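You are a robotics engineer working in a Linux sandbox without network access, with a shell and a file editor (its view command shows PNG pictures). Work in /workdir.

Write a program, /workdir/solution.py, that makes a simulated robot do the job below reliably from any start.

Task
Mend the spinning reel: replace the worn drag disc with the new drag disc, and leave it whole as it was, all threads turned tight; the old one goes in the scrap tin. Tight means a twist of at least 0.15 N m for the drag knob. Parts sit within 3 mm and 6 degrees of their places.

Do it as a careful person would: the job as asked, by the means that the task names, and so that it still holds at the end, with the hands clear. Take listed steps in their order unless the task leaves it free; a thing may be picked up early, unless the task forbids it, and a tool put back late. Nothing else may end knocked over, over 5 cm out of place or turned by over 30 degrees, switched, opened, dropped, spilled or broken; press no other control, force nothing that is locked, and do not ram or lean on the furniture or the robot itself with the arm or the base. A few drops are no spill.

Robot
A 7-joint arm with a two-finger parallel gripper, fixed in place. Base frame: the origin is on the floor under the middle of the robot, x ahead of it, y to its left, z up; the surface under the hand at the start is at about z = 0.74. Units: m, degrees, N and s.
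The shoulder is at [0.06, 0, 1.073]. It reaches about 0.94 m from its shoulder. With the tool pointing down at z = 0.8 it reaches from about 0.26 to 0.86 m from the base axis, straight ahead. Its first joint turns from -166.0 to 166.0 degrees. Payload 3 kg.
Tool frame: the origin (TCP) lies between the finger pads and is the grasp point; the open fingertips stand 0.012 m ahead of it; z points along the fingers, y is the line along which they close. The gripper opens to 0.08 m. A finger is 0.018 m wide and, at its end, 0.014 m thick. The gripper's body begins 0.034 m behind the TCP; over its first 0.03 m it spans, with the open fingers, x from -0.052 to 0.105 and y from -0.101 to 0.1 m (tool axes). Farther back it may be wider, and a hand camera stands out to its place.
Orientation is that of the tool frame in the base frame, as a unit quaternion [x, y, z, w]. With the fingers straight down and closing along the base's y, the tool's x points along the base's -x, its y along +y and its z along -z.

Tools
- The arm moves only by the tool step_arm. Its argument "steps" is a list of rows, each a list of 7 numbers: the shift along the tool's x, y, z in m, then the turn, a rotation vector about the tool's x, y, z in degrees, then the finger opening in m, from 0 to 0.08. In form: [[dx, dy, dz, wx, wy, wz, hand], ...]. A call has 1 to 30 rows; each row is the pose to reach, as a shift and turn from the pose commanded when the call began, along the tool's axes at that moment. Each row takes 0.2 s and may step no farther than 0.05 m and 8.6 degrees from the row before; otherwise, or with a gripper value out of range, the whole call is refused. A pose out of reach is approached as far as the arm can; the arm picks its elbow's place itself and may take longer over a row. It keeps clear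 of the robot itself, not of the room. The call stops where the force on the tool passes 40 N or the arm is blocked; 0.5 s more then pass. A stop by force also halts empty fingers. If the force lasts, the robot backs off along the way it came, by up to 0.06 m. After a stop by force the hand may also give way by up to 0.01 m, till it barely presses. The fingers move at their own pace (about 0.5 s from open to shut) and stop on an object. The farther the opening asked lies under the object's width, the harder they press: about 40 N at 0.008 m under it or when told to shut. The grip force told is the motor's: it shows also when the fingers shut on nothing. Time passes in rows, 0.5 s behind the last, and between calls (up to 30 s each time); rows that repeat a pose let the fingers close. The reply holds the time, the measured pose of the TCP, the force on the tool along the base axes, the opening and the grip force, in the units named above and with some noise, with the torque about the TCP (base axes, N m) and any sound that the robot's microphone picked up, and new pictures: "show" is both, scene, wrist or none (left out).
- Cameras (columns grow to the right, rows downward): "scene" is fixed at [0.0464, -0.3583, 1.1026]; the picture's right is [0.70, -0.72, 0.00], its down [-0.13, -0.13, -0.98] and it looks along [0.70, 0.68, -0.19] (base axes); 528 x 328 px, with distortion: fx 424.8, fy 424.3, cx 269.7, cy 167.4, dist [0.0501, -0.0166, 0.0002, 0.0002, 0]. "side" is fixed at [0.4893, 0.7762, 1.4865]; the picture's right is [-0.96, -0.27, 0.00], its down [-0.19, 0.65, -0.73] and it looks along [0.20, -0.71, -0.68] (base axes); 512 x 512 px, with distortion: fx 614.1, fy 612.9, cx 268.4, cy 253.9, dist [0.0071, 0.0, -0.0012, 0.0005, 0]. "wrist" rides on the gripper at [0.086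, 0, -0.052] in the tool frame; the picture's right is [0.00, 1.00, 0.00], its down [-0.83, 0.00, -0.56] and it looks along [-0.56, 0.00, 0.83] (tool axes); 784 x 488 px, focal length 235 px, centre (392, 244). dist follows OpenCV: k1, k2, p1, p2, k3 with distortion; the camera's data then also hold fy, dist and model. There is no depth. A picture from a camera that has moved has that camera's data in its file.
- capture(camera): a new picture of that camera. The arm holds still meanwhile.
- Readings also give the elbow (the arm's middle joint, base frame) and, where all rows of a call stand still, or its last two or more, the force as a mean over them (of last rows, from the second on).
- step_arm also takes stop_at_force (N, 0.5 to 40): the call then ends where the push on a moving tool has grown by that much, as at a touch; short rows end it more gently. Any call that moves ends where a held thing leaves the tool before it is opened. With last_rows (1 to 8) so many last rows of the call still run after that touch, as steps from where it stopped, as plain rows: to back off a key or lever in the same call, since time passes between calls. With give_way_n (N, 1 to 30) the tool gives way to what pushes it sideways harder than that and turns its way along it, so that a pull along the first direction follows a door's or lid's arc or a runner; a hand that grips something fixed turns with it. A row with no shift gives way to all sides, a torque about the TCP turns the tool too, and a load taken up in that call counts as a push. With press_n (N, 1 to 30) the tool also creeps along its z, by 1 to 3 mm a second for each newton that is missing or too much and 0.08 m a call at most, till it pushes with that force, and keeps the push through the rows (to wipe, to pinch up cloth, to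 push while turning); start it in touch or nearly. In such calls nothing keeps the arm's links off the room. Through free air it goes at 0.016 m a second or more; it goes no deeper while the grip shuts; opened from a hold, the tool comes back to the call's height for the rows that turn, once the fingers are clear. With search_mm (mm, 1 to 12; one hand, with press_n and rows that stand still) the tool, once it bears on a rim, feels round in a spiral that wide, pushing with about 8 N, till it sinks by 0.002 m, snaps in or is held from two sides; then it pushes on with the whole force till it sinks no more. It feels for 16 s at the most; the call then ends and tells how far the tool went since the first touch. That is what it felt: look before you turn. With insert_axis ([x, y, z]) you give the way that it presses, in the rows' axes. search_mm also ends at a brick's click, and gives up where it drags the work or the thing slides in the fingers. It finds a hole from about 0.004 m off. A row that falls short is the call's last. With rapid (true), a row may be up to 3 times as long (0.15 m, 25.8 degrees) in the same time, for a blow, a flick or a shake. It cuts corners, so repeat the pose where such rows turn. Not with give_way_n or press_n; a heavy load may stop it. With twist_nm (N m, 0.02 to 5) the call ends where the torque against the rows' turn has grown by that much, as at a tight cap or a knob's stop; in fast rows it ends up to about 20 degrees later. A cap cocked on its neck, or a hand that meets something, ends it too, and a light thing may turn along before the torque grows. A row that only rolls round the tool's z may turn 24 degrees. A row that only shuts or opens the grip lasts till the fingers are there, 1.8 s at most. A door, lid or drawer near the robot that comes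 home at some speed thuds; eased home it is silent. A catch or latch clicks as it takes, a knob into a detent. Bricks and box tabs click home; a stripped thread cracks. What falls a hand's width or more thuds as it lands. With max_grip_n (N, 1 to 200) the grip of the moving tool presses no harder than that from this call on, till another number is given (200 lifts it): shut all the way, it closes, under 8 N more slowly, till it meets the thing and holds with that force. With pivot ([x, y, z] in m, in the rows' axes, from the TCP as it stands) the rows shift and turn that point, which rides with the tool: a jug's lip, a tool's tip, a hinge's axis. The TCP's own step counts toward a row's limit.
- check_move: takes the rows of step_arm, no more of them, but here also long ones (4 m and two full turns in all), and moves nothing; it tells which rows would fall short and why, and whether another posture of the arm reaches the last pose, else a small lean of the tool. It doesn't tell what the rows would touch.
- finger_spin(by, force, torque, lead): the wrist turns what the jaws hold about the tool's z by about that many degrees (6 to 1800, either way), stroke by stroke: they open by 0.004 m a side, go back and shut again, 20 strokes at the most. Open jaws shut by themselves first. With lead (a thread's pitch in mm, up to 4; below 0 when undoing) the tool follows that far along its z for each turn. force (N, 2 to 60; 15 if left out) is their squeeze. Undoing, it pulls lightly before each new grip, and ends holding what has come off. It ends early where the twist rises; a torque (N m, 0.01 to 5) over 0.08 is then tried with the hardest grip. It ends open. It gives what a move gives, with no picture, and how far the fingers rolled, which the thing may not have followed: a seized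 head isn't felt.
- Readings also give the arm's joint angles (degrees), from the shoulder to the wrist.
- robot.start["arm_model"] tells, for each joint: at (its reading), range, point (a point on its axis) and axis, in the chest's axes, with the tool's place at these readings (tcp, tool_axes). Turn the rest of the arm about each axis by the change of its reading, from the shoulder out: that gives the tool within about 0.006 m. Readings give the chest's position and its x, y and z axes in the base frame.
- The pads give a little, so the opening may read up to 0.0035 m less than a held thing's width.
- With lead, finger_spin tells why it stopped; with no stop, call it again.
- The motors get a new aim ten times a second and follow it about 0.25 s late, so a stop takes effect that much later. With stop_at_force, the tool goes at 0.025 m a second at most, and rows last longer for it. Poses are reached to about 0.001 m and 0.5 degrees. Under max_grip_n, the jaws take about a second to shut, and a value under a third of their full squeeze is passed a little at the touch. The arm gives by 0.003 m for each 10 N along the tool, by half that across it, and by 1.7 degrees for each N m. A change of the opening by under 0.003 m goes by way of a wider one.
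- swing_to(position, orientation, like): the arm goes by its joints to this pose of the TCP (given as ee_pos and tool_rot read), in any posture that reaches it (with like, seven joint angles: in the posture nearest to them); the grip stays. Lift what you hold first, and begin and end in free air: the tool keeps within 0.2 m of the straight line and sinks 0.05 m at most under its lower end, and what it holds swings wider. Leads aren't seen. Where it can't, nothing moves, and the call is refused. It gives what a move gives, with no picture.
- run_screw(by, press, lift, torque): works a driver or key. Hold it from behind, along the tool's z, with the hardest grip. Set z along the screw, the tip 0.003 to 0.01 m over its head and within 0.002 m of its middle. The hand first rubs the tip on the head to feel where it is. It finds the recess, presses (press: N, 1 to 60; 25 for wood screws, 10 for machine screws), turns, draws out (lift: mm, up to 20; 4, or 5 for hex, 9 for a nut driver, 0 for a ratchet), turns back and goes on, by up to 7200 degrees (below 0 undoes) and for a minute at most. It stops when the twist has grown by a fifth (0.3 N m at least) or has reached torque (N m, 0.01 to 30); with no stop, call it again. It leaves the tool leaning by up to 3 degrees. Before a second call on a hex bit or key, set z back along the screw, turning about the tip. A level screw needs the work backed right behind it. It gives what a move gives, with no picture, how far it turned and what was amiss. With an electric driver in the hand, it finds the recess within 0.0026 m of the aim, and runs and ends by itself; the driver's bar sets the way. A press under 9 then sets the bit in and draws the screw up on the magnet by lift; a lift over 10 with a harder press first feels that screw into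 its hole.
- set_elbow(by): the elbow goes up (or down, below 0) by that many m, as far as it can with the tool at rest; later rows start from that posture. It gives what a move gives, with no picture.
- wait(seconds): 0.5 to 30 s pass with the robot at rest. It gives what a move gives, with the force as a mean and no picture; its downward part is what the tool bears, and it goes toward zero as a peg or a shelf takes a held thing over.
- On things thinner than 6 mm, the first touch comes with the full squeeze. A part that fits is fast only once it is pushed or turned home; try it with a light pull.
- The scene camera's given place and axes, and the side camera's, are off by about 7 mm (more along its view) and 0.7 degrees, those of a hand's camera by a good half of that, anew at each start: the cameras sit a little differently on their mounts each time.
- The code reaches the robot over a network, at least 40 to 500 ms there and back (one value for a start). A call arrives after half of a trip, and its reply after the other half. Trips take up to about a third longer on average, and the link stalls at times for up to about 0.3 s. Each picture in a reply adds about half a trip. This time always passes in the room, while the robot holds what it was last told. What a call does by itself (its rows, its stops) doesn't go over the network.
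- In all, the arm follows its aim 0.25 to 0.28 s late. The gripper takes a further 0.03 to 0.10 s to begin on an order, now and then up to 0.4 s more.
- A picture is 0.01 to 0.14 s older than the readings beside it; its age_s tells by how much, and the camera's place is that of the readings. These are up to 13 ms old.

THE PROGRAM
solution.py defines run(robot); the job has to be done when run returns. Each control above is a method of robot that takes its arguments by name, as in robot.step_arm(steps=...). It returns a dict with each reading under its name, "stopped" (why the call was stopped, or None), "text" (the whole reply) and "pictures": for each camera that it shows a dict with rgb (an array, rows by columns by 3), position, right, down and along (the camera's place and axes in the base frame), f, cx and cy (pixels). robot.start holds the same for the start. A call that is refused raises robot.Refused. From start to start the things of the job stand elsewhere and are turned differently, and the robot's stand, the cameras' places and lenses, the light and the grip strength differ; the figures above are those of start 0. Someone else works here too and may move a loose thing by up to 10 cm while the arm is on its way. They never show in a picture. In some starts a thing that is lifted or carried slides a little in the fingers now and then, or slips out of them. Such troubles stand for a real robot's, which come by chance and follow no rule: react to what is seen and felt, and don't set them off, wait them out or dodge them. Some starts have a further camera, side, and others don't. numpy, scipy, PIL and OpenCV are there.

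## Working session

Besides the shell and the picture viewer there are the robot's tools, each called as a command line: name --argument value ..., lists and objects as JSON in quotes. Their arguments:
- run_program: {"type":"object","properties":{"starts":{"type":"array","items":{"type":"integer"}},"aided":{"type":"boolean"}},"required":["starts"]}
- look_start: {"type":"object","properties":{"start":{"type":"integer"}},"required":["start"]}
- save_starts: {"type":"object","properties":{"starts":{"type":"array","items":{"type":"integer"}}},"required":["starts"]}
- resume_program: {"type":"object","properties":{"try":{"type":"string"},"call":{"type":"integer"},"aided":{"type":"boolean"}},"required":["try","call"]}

Start 0 reads:
time: 0.0
ee_pos: [0.3592, 0.1881, 1.1223]
tool_rot: [0.0, 1.0, 0.0, 0.0]
force: [0.0, -0.2, 0.5]
wrist_torque: [-0.03, 0.01, 0.01]
finger_gap: 0.0801
grip_force: 0.1
joint angles: [28.9, -37.1, 2.7, 145.9, 1.7, 71.2, 30.5]
elbow: [-0.049, -0.0553, 1.3743]
chest position: [0.0001, -0.0001, 1.0729]
chest axes: [[1.0, 0.0, 0.0], [0.0, 1.0, 0.0], [0.0, 0.0, 1.0]]
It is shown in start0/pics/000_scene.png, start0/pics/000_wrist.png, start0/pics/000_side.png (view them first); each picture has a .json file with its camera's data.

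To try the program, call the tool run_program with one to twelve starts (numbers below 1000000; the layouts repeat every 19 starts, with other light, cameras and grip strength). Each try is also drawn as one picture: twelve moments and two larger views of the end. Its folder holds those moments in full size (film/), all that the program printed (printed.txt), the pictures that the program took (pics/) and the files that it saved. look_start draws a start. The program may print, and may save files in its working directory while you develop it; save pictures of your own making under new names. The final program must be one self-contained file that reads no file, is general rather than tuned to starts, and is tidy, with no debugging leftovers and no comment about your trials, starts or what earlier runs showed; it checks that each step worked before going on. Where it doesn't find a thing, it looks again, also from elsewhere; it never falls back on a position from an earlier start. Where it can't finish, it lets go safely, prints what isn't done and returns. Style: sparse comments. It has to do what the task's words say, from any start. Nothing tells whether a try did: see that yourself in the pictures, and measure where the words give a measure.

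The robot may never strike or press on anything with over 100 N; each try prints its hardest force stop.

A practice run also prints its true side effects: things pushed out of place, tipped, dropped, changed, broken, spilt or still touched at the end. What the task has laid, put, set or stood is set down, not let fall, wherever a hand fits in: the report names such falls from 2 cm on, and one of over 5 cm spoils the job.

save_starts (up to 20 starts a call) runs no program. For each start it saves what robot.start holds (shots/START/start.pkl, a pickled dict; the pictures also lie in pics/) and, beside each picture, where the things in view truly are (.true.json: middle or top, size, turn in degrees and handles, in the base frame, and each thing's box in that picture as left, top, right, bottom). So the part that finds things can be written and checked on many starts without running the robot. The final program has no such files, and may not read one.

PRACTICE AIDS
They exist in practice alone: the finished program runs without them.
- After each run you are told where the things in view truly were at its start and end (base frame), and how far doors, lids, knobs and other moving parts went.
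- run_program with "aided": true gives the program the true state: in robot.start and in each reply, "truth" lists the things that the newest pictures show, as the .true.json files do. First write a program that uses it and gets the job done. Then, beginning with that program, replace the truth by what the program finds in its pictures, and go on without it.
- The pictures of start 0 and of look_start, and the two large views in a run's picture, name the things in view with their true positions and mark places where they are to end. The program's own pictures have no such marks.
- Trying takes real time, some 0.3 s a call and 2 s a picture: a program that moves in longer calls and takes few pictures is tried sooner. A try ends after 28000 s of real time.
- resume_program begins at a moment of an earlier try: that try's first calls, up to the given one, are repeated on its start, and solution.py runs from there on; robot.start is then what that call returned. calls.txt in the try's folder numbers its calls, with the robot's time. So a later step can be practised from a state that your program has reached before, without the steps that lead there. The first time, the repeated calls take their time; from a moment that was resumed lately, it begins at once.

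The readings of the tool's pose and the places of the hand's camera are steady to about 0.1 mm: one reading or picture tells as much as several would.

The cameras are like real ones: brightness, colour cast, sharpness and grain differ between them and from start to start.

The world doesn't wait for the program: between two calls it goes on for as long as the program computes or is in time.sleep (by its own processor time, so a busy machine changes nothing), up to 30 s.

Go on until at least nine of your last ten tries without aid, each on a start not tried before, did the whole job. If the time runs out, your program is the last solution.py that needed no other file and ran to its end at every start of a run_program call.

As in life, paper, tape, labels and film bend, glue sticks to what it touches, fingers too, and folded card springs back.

```bash
cd /workdir; ls -laR . | head -50; cat start0/pics/*.json; nproc; python3 -V
```

```text
.:
total 16
drwxr-xr-x  4 agent agent 4096 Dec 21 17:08 .
drwxr-xr-x 22 root  root  4096 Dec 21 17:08 ..
drwxr-xr-x  2 agent agent 4096 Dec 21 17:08 pics
drwxr-xr-x  3 agent agent 4096 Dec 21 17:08 start0

./pics:
total 8
drwxr-xr-x 2 agent agent 4096 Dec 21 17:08 .
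drwxr-xr-x 4 agent agent 4096 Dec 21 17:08 ..

./start0:
total 12
drwxr-xr-x 3 agent agent 4096 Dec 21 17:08 .
drwxr-xr-x 4 agent agent 4096 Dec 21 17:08 ..
drwxr-xr-x 2 agent agent 4096 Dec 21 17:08 pics

./start0/pics:
total 972
drwxr-xr-x 2 agent agent   4096 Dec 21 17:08 .
drwxr-xr-x 3 agent agent   4096 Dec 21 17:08 ..
-rw-r--r-- 1 agent agent    275 Jan  1  1970 000_scene.json
-rw-r--r-- 1 agent agent 230954 Jan  1  1970 000_scene.png
-rw-r--r-- 1 agent agent    274 Jan  1  1970 000_side.json
-rw-r--r-- 1 agent agent 317901 Jan  1  1970 000_side.png
-rw-r--r-- 1 agent agent    195 Jan  1  1970 000_wrist.json
-rw-r--r-- 1 agent agent 418979 Jan  1  1970 000_wrist.png
{"position": [0.0464, -0.3583, 1.1026], "right": [0.6971, -0.717, 0.0], "down": [-0.1333, -0.1296, -0.9826], "along": [0.7045, 0.6849, -0.186], "f": 424.8, "cx": 269.7, "cy": 167.4, "fy": 424.3, "dist": [0.0501, -0.0166, 0.0002, 0.0002, 0], "model": "radial", "age_s": 0.102}{"position": [0.4893, 0.7762, 1.4865], "right": [-0.9619, -0.2733, 0.0], "down": [-0.1859, 0.6542, -0.7331], "along": [0.2003, -0.7052, -0.6801], "f": 614.1, "cx": 268.4, "cy": 253.9, "fy": 612.9, "dist": [0.0071, 0.0, -0.0012, 0.0005, 0], "model": "radial", "age_s": 0.115}{"position": [0.2738, 0.1877, 1.174], "right": [0.0001, 1.0, -0.0004], "down": [0.8273, 0.0001, 0.5618], "along": [0.5618, -0.0003, -0.8273], "f": 235.2, "cx": 392.0, "cy": 244.0, "age_s": 0.103}2
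Python 3.13.15
```

View /workdir/start0/pics/000_scene.png

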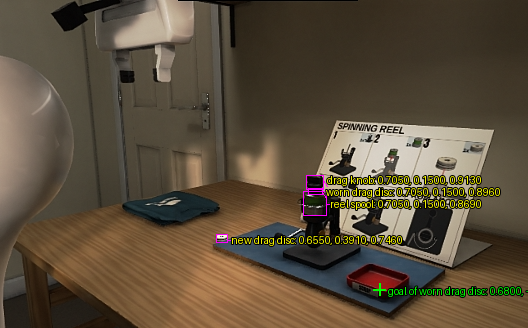

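View /workdir/start0/pics/000_wrist.png

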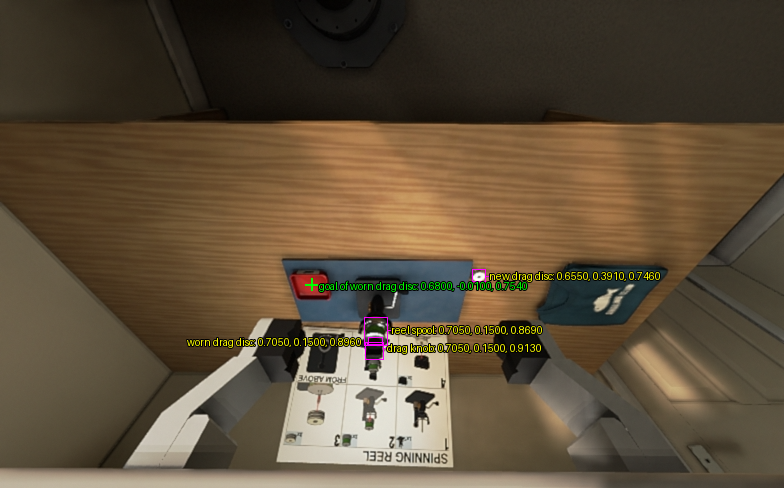

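View /workdir/start0/pics/000_side.png

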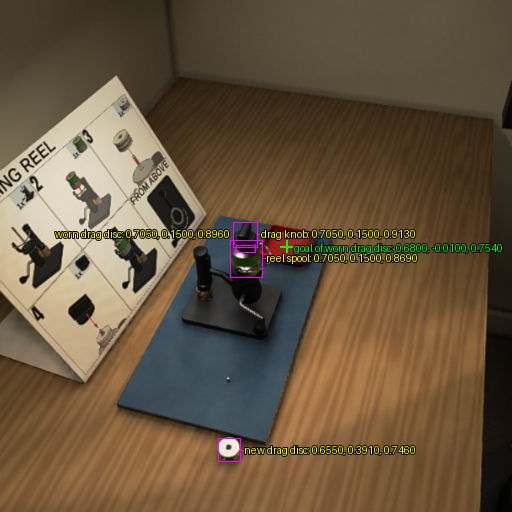

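save_starts --starts '[0,1,2,3,4,5,6,7,8,9,10,11,12,13,14,15,16,17,18]'

```text
shots/0: start.pkl, pics/000_scene.true.json, pics/000_wrist.true.json, pics/000_side.true.json
shots/1: start.pkl, pics/000_scene.true.json, pics/000_wrist.true.json, pics/000_side.true.json
shots/2: start.pkl, pics/000_scene.true.json, pics/000_wrist.true.json, pics/000_side.true.json
shots/3: start.pkl, pics/000_scene.true.json, pics/000_wrist.true.json, pics/000_side.true.json
shots/4: start.pkl, pics/000_scene.true.json, pics/000_wrist.true.json, pics/000_side.true.json
shots/5: start.pkl, pics/000_scene.true.json, pics/000_wrist.true.json, pics/000_side.true.json
shots/6: start.pkl, pics/000_scene.true.json, pics/000_wrist.true.json, pics/000_side.true.json
shots/7: start.pkl, pics/000_scene.true.json, pics/000_wrist.true.json, pics/000_side.true.json
shots/8: start.pkl, pics/000_scene.true.json, pics/000_wrist.true.json, pics/000_side.true.json
shots/9: start.pkl, pics/000_scene.true.json, pics/000_wrist.true.json, pics/000_side.true.json
shots/10: start.pkl, pics/000_scene.true.json, pics/000_wrist.true.json, pics/000_side.true.json
shots/11: start.pkl, pics/000_scene.true.json, pics/000_wrist.true.json, pics/000_side.true.json
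shots/12: start.pkl, pics/000_scene.true.json, pics/000_wrist.true.json, pics/000_side.true.json
shots/13: start.pkl, pics/000_scene.true.json, pics/000_wrist.true.json, pics/000_side.true.json
shots/14: start.pkl, pics/000_scene.true.json, pics/000_wrist.true.json, pics/000_side.true.json
shots/15: start.pkl, pics/000_scene.true.json, pics/000_wrist.true.json, pics/000_side.true.json
shots/16: start.pkl, pics/000_scene.true.json, pics/000_wrist.true.json, pics/000_side.true.json
shots/17: start.pkl, pics/000_scene.true.json, pics/000_wrist.true.json, pics/000_side.true.json
shots/18: start.pkl, pics/000_scene.true.json, pics/000_wrist.true.json, pics/000_side.true.json
```

```bash
cd /workdir; ls -R shots/0; cat shots/0/pics/*.true.json; python3 -c "
import pickle
d=pickle.load(open('shots/0/start.pkl','rb'))
for k,v in d.items():
    if k=='pictures':
        for c,p in v.items(): print(c,{a:(b if a!='rgb' else b.shape) for a,b in p.items()})
    else: print(k,repr(v))
"
```

```text
shots/0:
pics
start.pkl

shots/0/pics:
000_scene.json
000_scene.png
000_scene.true.json
000_side.json
000_side.png
000_side.true.json
000_wrist.json
000_wrist.png
000_wrist.true.json
{"time_s": 0.0, "things": [{"name": "reel spool", "centre": [0.705, 0.15, 0.869], "size": [0.047, 0.045, 0.041], "yaw": -90.0, "tilt": 0, "foot_top_z": [0.849, 0.89], "box": [303, 191, 326, 215]}, {"name": "new drag disc", "centre": [0.655, 0.391, 0.746], "size": [0.028, 0.027, 0.012], "yaw": -12.0, "tilt": 0, "foot_top_z": [0.74, 0.752], "box": [216, 234, 227, 242]}, {"name": "drag knob", "centre": [0.705, 0.15, 0.913], "size": [0.034, 0.032, 0.022], "yaw": -90.0, "tilt": 0, "foot_top_z": [0.902, 0.924], "box": [306, 175, 323, 189]}, {"name": "worn drag disc", "centre": [0.705, 0.15, 0.896], "size": [0.028,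 0.027, 0.012], "yaw": -90.0, "tilt": 0, "foot_top_z": [0.89, 0.902], "box": [308, 188, 322, 194]}, {"name": "scrap tin", "top": [0.68, -0.01, 0.754], "size": [0.079, 0.079], "yaw": -90.0}]}{"time_s": 0.0, "things": [{"name": "reel spool", "centre": [0.705, 0.15, 0.869], "size": [0.047, 0.045, 0.041], "yaw": -90.0, "tilt": 0, "foot_top_z": [0.849, 0.89], "box": [230, 240, 262, 277]}, {"name": "new drag disc", "centre": [0.655, 0.391, 0.746], "size": [0.028, 0.027, 0.012], "yaw": -12.0, "tilt": 0, "foot_top_z": [0.74, 0.752], "box": [218, 438, 240, 461]}, {"name": "drag knob", "centre": [0.705, 0.15, 0.913], "size": [0.034, 0.032, 0.022], "yaw": -90.0, "tilt": 0, "foot_top_z": [0.902, 0.924], "box": [233, 222, 257, 247]}, {"name": "worn drag disc", "centre": [0.705, 0.15, 0.896], "size": [0.028, 0.027, 0.012], "yaw": -90.0, "tilt": 0, "foot_top_z": [0.89, 0.902], "box": [236, 245, 255, 252]}, {"name": "scrap tin", "top": [0.68, -0.01, 0.754], "size": [0.079, 0.079], "yaw": -90.0}]}{"time_s": 0.0, "things": [{"name": "reel spool", "centre": [0.705, 0.15, 0.869], "size": [0.047, 0.045, 0.041], "yaw": -90.0, "tilt": 0, "foot_top_z": [0.849, 0.89], "box": [364, 317, 387, 345]}, {"name": "new drag disc", "centre": [0.655, 0.391, 0.746], "size": [0.028, 0.027, 0.012], "yaw": -12.0, "tilt": 0, "foot_top_z": [0.74, 0.752], "box": [472, 269, 485, 281]}, {"name": "drag knob", "centre": [0.705, 0.15, 0.913], "size": [0.034, 0.032, 0.022], "yaw": -90.0, "tilt": 0, "foot_top_z": [0.902, 0.924], "box": [365, 342, 383, 359]}, {"name": "worn drag disc", "centre": [0.705, 0.15, 0.896], "size": [0.028, 0.027, 0.012], "yaw": -90.0, "tilt": 0, "foot_top_z": [0.89, 0.902], "box": [368, 337, 382, 344]}, {"name": "scrap tin", "top": [0.68, -0.01, 0.754], "size": [0.079, 0.079], "yaw": -90.0}]}stopped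 None
text 'time: 0.0\nee_pos: [0.3592, 0.1881, 1.1223]\ntool_rot: [0.0, 1.0, 0.0, 0.0]\nforce: [0.0, -0.2, 0.5]\nwrist_torque: [-0.03, 0.01, 0.01]\nfinger_gap: 0.0801\ngrip_force: 0.1\njoint angles: [28.9, -37.1, 2.7, 145.9, 1.7, 71.2, 30.5]\nelbow: [-0.049, -0.0553, 1.3743]\nchest position: [0.0001, -0.0001, 1.0729]\nchest axes: [[1.0, 0.0, 0.0], [0.0, 1.0, 0.0], [0.0, 0.0, 1.0]]'
time 0.0
ee_pos [0.3592, 0.1881, 1.1223]
tool_rot [0.0, 1.0, 0.0, 0.0]
force [0.0, -0.2, 0.5]
wrist_torque [-0.03, 0.01, 0.01]
finger_gap 0.0801
grip_force 0.1
joint angles [28.9, -37.1, 2.7, 145.9, 1.7, 71.2, 30.5]
elbow [-0.049, -0.0553, 1.3743]
chest position [0.0001, -0.0001, 1.0729]
chest axes [[1.0, 0.0, 0.0], [0.0, 1.0, 0.0], [0.0, 0.0, 1.0]]
scene {'position': array([ 0.0464, -0.3583,  1.1026]), 'right': array([ 0.6971, -0.717 ,  0.    ]), 'down': array([-0.1333, -0.1296, -0.9826]), 'along': array([ 0.7045,  0.6849, -0.186 ]), 'f': 424.8, 'cx': 269.7, 'cy': 167.4, 'fy': 424.3, 'dist': array([ 0.0501, -0.0166,  0.0002,  0.0002,  0.    ]), 'model': 'radial', 'age_s': 0.102, 'rgb': (328, 528, 3)}
wrist {'position': array([0.2738, 0.1877, 1.174 ]), 'right': array([ 1.e-04,  1.e+00, -4.e-04]), 'down': array([8.273e-01, 1.000e-04, 5.618e-01]), 'along': array([ 5.618e-01, -3.000e-04, -8.273e-01]), 'f': 235.2, 'cx': 392.0, 'cy': 244.0, 'age_s': 0.103, 'rgb': (488, 784, 3)}
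side {'position': array([0.4893, 0.7762, 1.4865]), 'right': array([-0.9619, -0.2733,  0.    ]), 'down': array([-0.1859,  0.6542, -0.7331]), 'along': array([ 0.2003, -0.7052, -0.6801]), 'f': 614.1, 'cx': 268.4, 'cy': 253.9, 'fy': 612.9, 'dist': array([ 0.0071,  0.    , -0.0012,  0.0005,  0.    ]), 'model': 'radial', 'age_s': 0.115, 'rgb': (512, 512, 3)}
arm_model {'at': [28.89, -37.13, 2.74, 145.88, 1.74, 71.21, 30.51], 'range': [[-164.0, 164.0], [-99.0, 99.0], [-164.0, 164.0], [6.0, 174.0], [-164.0, 164.0], [-33.0, 179.0], [-209.0, 119.0]], 'point': [[0.06, 0.0, 0.0], [0.06, 0.0, 0.0], [-0.107, -0.0921, 0.2519], [-0.0514, -0.057, 0.3017], [0.2834, 0.1433, 0.2562], [0.2834, 0.1433, 0.2562], [0.3593, 0.1879, 0.1492]], 'axis': [[0.0, 0.0, 1.0], [-0.4831, 0.8756, 0.0], [-0.5285, -0.2916, 0.7973], [-0.5159, 0.8562, -0.0288], [0.8157, 0.4807, -0.3219], [-0.5077, 0.8615, -0.0001], [0.0002, 0.0, -1.0]], 'slides': [False, False, False, False, False, False, False], 'tcp': [0.3593, 0.1879, 0.0492], 'tool_axes': [[-1.0, -0.0001, -0.0002], [-0.0001, 1.0, 0.0], [0.0002, 0.0, -1.0]]}
```

```bash
cd /workdir; python3 -c "
import pickle,json,glob
for s in range(19):
    d=pickle.load(open(f'shots/{s}/start.pkl','rb'))
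    print(s,d['ee_pos'],d['tool_rot'],d['chest position'],list(d['pictures']), d['joint angles'], {c:(p['rgb'].shape[:2],p['f']) for c,p in d['pictures'].items()})
    T={}
    for f in glob.glob(f'shots/{s}/pics/*.true.json'):
        for t in json.load(open(f))['things']: T[t['name']]=t
    for n,t in sorted(T.items()): print('    ',n,t.get('centre',t.get('top')),t['size'],t['yaw'],t.get('tilt'),t.get('foot_top_z'))
"
python3 -c "
from PIL import Image
import glob
for cam in ['wrist','scene','side']:
    ims=[Image.open(f'shots/{s}/pics/000_{cam}.png') for s in range(19)]
    for k in range(0,19,6):
        sub=ims[k:k+6]
        w=max(i.width for i in sub);h=max(i.height for i in sub)
        nc=2 if cam=='wrist' else 3
        M=Image.new('RGB',(w*nc,h*(6//nc)))
        for j,i in enumerate(sub): M.paste(i,(w*(j%nc),h*(j//nc)))
        M.save(f'/tmp/{cam}_{k}.png')
"
```

```text
0 [0.3592, 0.1881, 1.1223] [0.0, 1.0, 0.0, 0.0] [0.0001, -0.0001, 1.0729] ['scene', 'wrist', 'side'] [28.9, -37.1, 2.7, 145.9, 1.7, 71.2, 30.5] {'scene': ((328, 528), 424.8), 'wrist': ((488, 784), 235.2), 'side': ((512, 512), 614.1)}
     drag knob [0.705, 0.15, 0.913] [0.034, 0.032, 0.022] -90.0 0 [0.902, 0.924]
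     new drag disc [0.655, 0.391, 0.746] [0.028, 0.027, 0.012] -12.0 0 [0.74, 0.752]
     reel spool [0.705, 0.15, 0.869] [0.047, 0.045, 0.041] -90.0 0 [0.849, 0.89]
     scrap tin [0.68, -0.01, 0.754] [0.079, 0.079] -90.0 None None
     worn drag disc [0.705, 0.15, 0.896] [0.028, 0.027, 0.012] -90.0 0 [0.89, 0.902]
1 [0.4873, -0.1385, 1.1694] [0.0, 1.0, 0.0, 0.0] [-0.0001, 0.0, 1.0731] ['scene', 'wrist', 'side'] [-15.9, -20.1, -1.8, 125.4, -0.6, 74.7, -17.4] {'scene': ((328, 528), 438.8), 'wrist': ((488, 784), 235.2), 'side': ((512, 512), 588.2)}
     drag knob [0.705, 0.2, 0.913] [0.034, 0.032, 0.022] -90.0 0 [0.902, 0.924]
     new drag disc [0.617, 0.314, 0.756] [0.028, 0.027, 0.012] 70.0 0 [0.75, 0.762]
     reel spool [0.705, 0.2, 0.869] [0.047, 0.045, 0.041] -90.0 0 [0.849, 0.89]
     scrap tin [0.785, 0.354, 0.754] [0.079, 0.079] -47.0 None None
     worn drag disc [0.705, 0.2, 0.896] [0.028, 0.027, 0.012] -90.0 0 [0.89, 0.902]
2 [0.2018, 0.3156, 1.0814] [0.0, 1.0, 0.0, 0.0] [-0.0001, 0.0001, 1.0729] ['scene', 'wrist', 'side'] [65.1, -37.1, 0.7, 151.9, 0.4, 65.2, 65.4] {'scene': ((328, 528), 438.8), 'wrist': ((488, 784), 235.2), 'side': ((512, 512), 711.9)}
     drag knob [0.605, 0.463, 0.913] [0.034, 0.032, 0.022] -45.0 0 [0.902, 0.924]
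     new drag disc [0.438, 0.545, 0.756] [0.028, 0.027, 0.012] 15.0 0 [0.75, 0.762]
     reel spool [0.605, 0.463, 0.869] [0.047, 0.045, 0.041] -45.0 0 [0.849, 0.89]
     scrap tin [0.7, 0.332, 0.754] [0.079, 0.079] -45.0 None None
     worn drag disc [0.605, 0.463, 0.896] [0.028, 0.027, 0.012] -45.0 0 [0.89, 0.902]
3 [0.5068, -0.1823, 1.1209] [0.0, 1.0, 0.0, 0.0] [0.0002, -0.0002, 1.0727] ['scene', 'wrist', 'side'] [8.3, -15.0, -28.2, 125.6, -7.6, 67.9, -16.1] {'scene': ((328, 528), 402.7), 'wrist': ((488, 784), 235.2), 'side': ((512, 512), 711.9)}
     drag knob [0.705, 0.15, 0.913] [0.034, 0.032, 0.022] -90.0 0 [0.902, 0.924]
     new drag disc [0.723, 0.336, 0.756] [0.028, 0.027, 0.012] 151.0 0 [0.75, 0.762]
     reel spool [0.705, 0.15, 0.869] [0.047, 0.045, 0.041] -90.0 0 [0.849, 0.89]
     scrap tin [0.68, -0.01, 0.759] [0.085, 0.085, 0.018] -90.0 0 [0.75, 0.768]
     worn drag disc [0.705, 0.15, 0.896] [0.028, 0.027, 0.012] -90.0 0 [0.89, 0.902]
4 [0.4329, 0.2657, 1.148] [0.0, 1.0, 0.0, 0.0] [0.0, 0.0, 1.073] ['scene', 'wrist', 'side'] [34.5, -18.2, 0.9, 126.7, 0.3, 71.5, 35.2] {'scene': ((328, 528), 431.6), 'wrist': ((488, 784), 235.2), 'side': ((512, 512), 711.9)}
     drag knob [0.392, 0.605, 0.913] [0.034, 0.032, 0.022] -45.0 0 [0.902, 0.924]
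     new drag disc [0.308, 0.569, 0.756] [0.028, 0.027, 0.012] -100.0 0 [0.75, 0.762]
     reel spool [0.392, 0.605, 0.869] [0.047, 0.045, 0.041] -45.0 0 [0.849, 0.89]
     scrap tin [0.488, 0.474, 0.759] [0.085, 0.085, 0.018] -45.0 0 [0.75, 0.768]
     worn drag disc [0.392, 0.605, 0.896] [0.028, 0.027, 0.012] -45.0 0 [0.89, 0.902]
5 [0.5379, 0.0541, 1.0771] [0.0, 1.0, 0.0, 0.0] [-0.0, -0.0, 1.0731] ['scene', 'wrist', 'side'] [5.7, -11.6, 0.7, 130.7, 0.2, 60.9, 6.3] {'scene': ((328, 528), 438.8), 'wrist': ((488, 784), 235.2), 'side': ((512, 512), 711.9)}
     drag knob [0.705, 0.1, 0.913] [0.034, 0.032, 0.022] -90.0 0 [0.902, 0.924]
     new drag disc [0.651, 0.259, 0.756] [0.028, 0.027, 0.012] -80.0 0 [0.75, 0.762]
     reel board [0.72, 0.1, 0.748] [0.44, 0.22, 0.017] -90.0 0 [0.74, 0.757]
     reel spool [0.705, 0.1, 0.869] [0.047, 0.045, 0.041] -90.0 0 [0.849, 0.89]
     scrap tin [0.68, -0.06, 0.759] [0.085, 0.085, 0.018] -90.0 0 [0.75, 0.768]
     spinning reel [0.728, 0.109, 0.83] [0.127, 0.144, 0.159] -90.0 0 [0.75, 0.909]
     worn drag disc [0.705, 0.1, 0.896] [0.028, 0.027, 0.012] -90.0 0 [0.89, 0.902]
6 [0.4444, 0.216, 1.1347] [0.0, 1.0, 0.0, 0.0] [0.0, -0.0001, 1.073] ['scene', 'wrist', 'side'] [28.1, -20.9, 1.1, 131.2, 0.4, 69.7, 28.9] {'scene': ((328, 528), 438.8), 'wrist': ((488, 784), 235.2), 'side': ((512, 512), 598.6)}
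     drag knob [0.705, 0.05, 0.913] [0.034, 0.032, 0.022] -90.0 0 [0.902, 0.924]
     new drag disc [0.678, 0.224, 0.756] [0.028, 0.027, 0.012] -144.0 0 [0.75, 0.762]
     reel spool [0.705, 0.05, 0.869] [0.047, 0.045, 0.041] -90.0 0 [0.849, 0.89]
     scrap tin [0.68, -0.11, 0.754] [0.079, 0.079] -90.0 None None
     worn drag disc [0.705, 0.05, 0.896] [0.028, 0.027, 0.012] -90.0 0 [0.89, 0.902]
7 [0.4118, 0.3224, 1.1532] [0.0, 1.0, 0.0, 0.0] [0.0, -0.0, 1.073] ['scene', 'wrist', 'side'] [41.7, -14.9, 0.8, 122.8, 0.2, 72.1, 42.3] {'scene': ((328, 528), 424.5), 'wrist': ((488, 784), 235.2), 'side': ((512, 512), 551.6)}
     drag knob [0.675, 0.322, 0.913] [0.034, 0.032, 0.022] -45.0 0 [0.902, 0.924]
     new drag disc [0.519, 0.331, 0.752] [0.028, 0.027, 0.012] 8.0 30 [0.738, 0.767]
     reel spool [0.675, 0.322, 0.869] [0.047, 0.045, 0.041] -45.0 0 [0.849, 0.89]
     scrap tin [0.771, 0.191, 0.754] [0.079, 0.079] -45.0 None None
     worn drag disc [0.675, 0.322, 0.896] [0.028, 0.027, 0.012] -45.0 0 [0.89, 0.902]
8 [0.4457, 0.2001, 1.0924] [0.0, 1.0, 0.0, 0.0] [0.0001, -0.0001, 1.0728] ['scene', 'wrist', 'side'] [26.9, -20.6, 0.4, 137.2, 0.2, 63.4, 27.3] {'scene': ((328, 528), 419.6), 'wrist': ((488, 784), 235.2), 'side': ((512, 512), 584.5)}
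     drag knob [0.534, 0.534, 0.913] [0.034, 0.032, 0.022] -45.0 0 [0.902, 0.924]
     new drag disc [0.368, 0.606, 0.756] [0.028, 0.027, 0.012] 140.0 0 [0.75, 0.762]
     reel spool [0.534, 0.534, 0.869] [0.047, 0.045, 0.041] -45.0 0 [0.849, 0.89]
     scrap tin [0.629, 0.403, 0.759] [0.085, 0.085, 0.018] -45.0 0 [0.75, 0.768]
     worn drag disc [0.534, 0.534, 0.896] [0.028, 0.027, 0.012] -45.0 0 [0.89, 0.902]
9 [0.4768, 0.0903, 1.0754] [0.0, 1.0, 0.0, 0.0] [0.0, -0.0, 1.0731] ['scene', 'wrist', 'side'] [10.3, -21.2, 1.7, 140.3, 0.7, 60.8, 11.6] {'scene': ((328, 528), 438.8), 'wrist': ((488, 784), 235.2), 'side': ((512, 512), 711.9)}
     drag knob [0.755, 0.15, 0.913] [0.034, 0.032, 0.022] -90.0 0 [0.902, 0.924]
     new drag disc [0.785, 0.288, 0.756] [0.028, 0.027, 0.012] 99.0 0 [0.75, 0.762]
     reel board [0.77, 0.15, 0.748] [0.44, 0.22, 0.017] -90.0 0 [0.74, 0.757]
     reel spool [0.755, 0.15, 0.869] [0.047, 0.045, 0.041] -90.0 0 [0.849, 0.89]
     scrap tin [0.73, -0.01, 0.759] [0.085, 0.085, 0.018] -90.0 0 [0.75, 0.768]
     spinning reel [0.778, 0.159, 0.83] [0.127, 0.144, 0.159] -90.0 0 [0.75, 0.909]
     worn drag disc [0.755, 0.15, 0.896] [0.028, 0.027, 0.012] -90.0 0 [0.89, 0.902]
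10 [0.2917, 0.2938, 1.1752] [0.0, 1.0, 0.0, 0.0] [-0.0, -0.0, 1.073] ['scene', 'wrist', 'side'] [55.0, -33.7, -2.6, 135.7, -1.5, 78.0, 53.2] {'scene': ((328, 528), 438.8), 'wrist': ((488, 784), 235.2), 'side': ((512, 512), 624.2)}
     drag knob [0.534, 0.463, 0.913] [0.034, 0.032, 0.022] -45.0 0 [0.902, 0.924]
     new drag disc [0.481, 0.618, 0.756] [0.028, 0.027, 0.012] 127.0 0 [0.75, 0.762]
     reel spool [0.534, 0.463, 0.869] [0.047, 0.045, 0.041] -45.0 0 [0.849, 0.89]
     scrap tin [0.629, 0.332, 0.754] [0.079, 0.079] -45.0 None None
     worn drag disc [0.534, 0.463, 0.896] [0.028, 0.027, 0.012] -45.0 0 [0.89, 0.902]
11 [0.3344, 0.3518, 1.0864] [0.0, 1.0, 0.0, 0.0] [0.0001, -0.0002, 1.0731] ['scene', 'wrist', 'side'] [51.7, -18.2, 0.3, 135.9, 0.1, 62.3, 52.0] {'scene': ((328, 528), 438.8), 'wrist': ((488, 784), 235.2), 'side': ((512, 512), 645.6)}
     drag knob [0.805, 0.05, 0.913] [0.034, 0.032, 0.022] -90.0 0 [0.902, 0.924]
     new drag disc [0.719, 0.048, 0.756] [0.028, 0.027, 0.012] 27.0 0 [0.75, 0.762]
     reel spool [0.805, 0.05, 0.869] [0.047, 0.045, 0.041] -90.0 0 [0.849, 0.89]
     scrap tin [0.78, -0.11, 0.754] [0.079, 0.079] -90.0 None None
     worn drag disc [0.805, 0.05, 0.896] [0.028, 0.027, 0.012] -90.0 0 [0.89, 0.902]
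12 [0.3979, -0.0309, 1.0978] [0.0, 1.0, 0.0, 0.0] [-0.0, -0.0, 1.0729] ['scene', 'wrist', 'side'] [-3.7, -39.2, -1.4, 150.9, -0.9, 68.4, -4.4] {'scene': ((328, 528), 388.8), 'wrist': ((488, 784), 235.2), 'side': ((512, 512), 711.9)}
     drag knob [0.705, 0.2, 0.913] [0.034, 0.032, 0.022] -90.0 0 [0.902, 0.924]
     new drag disc [0.757, 0.409, 0.756] [0.028, 0.027, 0.012] 155.0 0 [0.75, 0.762]
     reel spool [0.705, 0.2, 0.869] [0.047, 0.045, 0.041] -90.0 0 [0.849, 0.89]
     scrap tin [0.68, 0.04, 0.759] [0.085, 0.085, 0.018] -90.0 0 [0.75, 0.768]
     worn drag disc [0.705, 0.2, 0.896] [0.028, 0.027, 0.012] -90.0 0 [0.89, 0.902]
13 [0.4177, 0.2266, 1.138] [0.0, 1.0, 0.0, 0.0] [0.0, 0.0, 1.0729] ['scene', 'wrist', 'side'] [30.0, -24.2, 2.0, 133.6, 0.9, 70.6, 31.6] {'scene': ((328, 528), 438.8), 'wrist': ((488, 784), 235.2), 'side': ((512, 512), 555.0)}
     drag knob [0.755, 0.05, 0.913] [0.034, 0.032, 0.022] -90.0 0 [0.902, 0.924]
     new drag disc [0.594, 0.056, 0.746] [0.028, 0.027, 0.012] -66.0 0 [0.74, 0.752]
     reel spool [0.755, 0.05, 0.869] [0.047, 0.045, 0.041] -90.0 0 [0.849, 0.89]
     scrap tin [0.73, -0.11, 0.754] [0.079, 0.079] -90.0 None None
     worn drag disc [0.755, 0.05, 0.896] [0.028, 0.027, 0.012] -90.0 0 [0.89, 0.902]
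14 [0.4759, 0.1298, 1.1394] [0.0, 1.0, 0.0, 0.0] [0.0001, 0.0001, 1.0731] ['scene', 'wrist', 'side'] [16.3, -22.0, 0.9, 131.5, 0.4, 70.5, 17.0] {'scene': ((328, 528), 438.8), 'wrist': ((488, 784), 235.2), 'side': ((512, 512), 553.1)}
     drag knob [0.463, 0.534, 0.913] [0.034, 0.032, 0.022] -45.0 0 [0.902, 0.924]
     new drag disc [0.354, 0.526, 0.756] [0.028, 0.027, 0.012] 34.0 0 [0.75, 0.762]
     reel spool [0.463, 0.534, 0.869] [0.047, 0.045, 0.041] -45.0 0 [0.849, 0.89]
     scrap tin [0.559, 0.403, 0.754] [0.079, 0.079] -45.0 None None
     worn drag disc [0.463, 0.534, 0.896] [0.028, 0.027, 0.012] -45.0 0 [0.89, 0.902]
15 [0.4134, -0.0752, 1.0816] [0.0, 1.0, 0.0, 0.0] [-0.0, -0.0, 1.073] ['scene', 'wrist', 'side'] [-10.8, -34.0, -1.1, 149.8, -0.7, 64.3, -11.5] {'scene': ((328, 528), 438.8), 'wrist': ((488, 784), 235.2), 'side': ((512, 512), 704.5)}
     drag knob [0.705, 0.2, 0.913] [0.034, 0.032, 0.022] -90.0 0 [0.902, 0.924]
     new drag disc [0.763, 0.401, 0.756] [0.028, 0.027, 0.012] -108.0 0 [0.75, 0.762]
     reel spool [0.705, 0.2, 0.869] [0.047, 0.045, 0.041] -90.0 0 [0.849, 0.89]
     scrap tin [0.68, 0.04, 0.759] [0.085, 0.085, 0.018] -90.0 0 [0.75, 0.768]
     worn drag disc [0.705, 0.2, 0.896] [0.028, 0.027, 0.012] -90.0 0 [0.89, 0.902]
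16 [0.4338, -0.0014, 1.1498] [0.0, 1.0, 0.0, 0.0] [0.0, 0.0, 1.073] ['scene', 'wrist', 'side'] [-0.2, -33.6, -0.1, 139.4, 0.0, 74.2, -0.2] {'scene': ((328, 528), 438.8), 'wrist': ((488, 784), 235.2), 'side': ((512, 512), 645.4)}
     drag knob [0.755, 0.2, 0.913] [0.034, 0.032, 0.022] -90.0 0 [0.902, 0.924]
     new drag disc [0.678, 0.178, 0.756] [0.028, 0.027, 0.012] -90.0 0 [0.75, 0.762]
     reel spool [0.755, 0.2, 0.869] [0.047, 0.045, 0.041] -90.0 0 [0.849, 0.89]
     scrap tin [0.73, 0.04, 0.754] [0.079, 0.079] -90.0 None None
     worn drag disc [0.755, 0.2, 0.896] [0.028, 0.027, 0.012] -90.0 0 [0.89, 0.902]
17 [0.5206, -0.0271, 1.1759] [0.0, 1.0, 0.0, 0.0] [-0.0, -0.0001, 1.0729] ['scene', 'wrist', 'side'] [-0.9, -18.0, -2.2, 122.4, -0.7, 75.5, -2.8] {'scene': ((328, 528), 421.6), 'wrist': ((488, 784), 235.2), 'side': ((512, 512), 711.9)}
     drag knob [0.755, 0.05, 0.913] [0.034, 0.032, 0.022] -90.0 0 [0.902, 0.924]
     new drag disc [0.673, 0.133, 0.756] [0.028, 0.027, 0.012] 120.0 0 [0.75, 0.762]
     reel spool [0.755, 0.05, 0.869] [0.047, 0.045, 0.041] -90.0 0 [0.849, 0.89]
     scrap tin [0.73, -0.11, 0.754] [0.079, 0.079] -90.0 None None
     worn drag disc [0.755, 0.05, 0.896] [0.028, 0.027, 0.012] -90.0 0 [0.89, 0.902]
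18 [0.4705, -0.0744, 1.0988] [0.0, 1.0, 0.0, 0.0] [-0.0002, -0.0001, 1.0729] ['scene', 'wrist', 'side'] [-8.4, -24.0, -1.7, 139.3, -0.8, 64.7, -9.7] {'scene': ((328, 528), 427.6), 'wrist': ((488, 784), 235.2), 'side': ((512, 512), 711.9)}
     drag knob [0.705, 0.05, 0.913] [0.034, 0.032, 0.022] -90.0 0 [0.902, 0.924]
     new drag disc [0.662, 0.22, 0.756] [0.028, 0.027, 0.012] 71.0 0 [0.75, 0.762]
     reel spool [0.705, 0.05, 0.869] [0.047, 0.045, 0.041] -90.0 0 [0.849, 0.89]
     scrap tin [0.68, -0.11, 0.759] [0.085, 0.085, 0.018] -90.0 0 [0.75, 0.768]
     spinning reel [0.728, 0.059, 0.83] [0.127, 0.144, 0.159] -90.0 0 [0.75, 0.909]
     worn drag disc [0.705, 0.05, 0.896] [0.028, 0.027, 0.012] -90.0 0 [0.89, 0.902]
```

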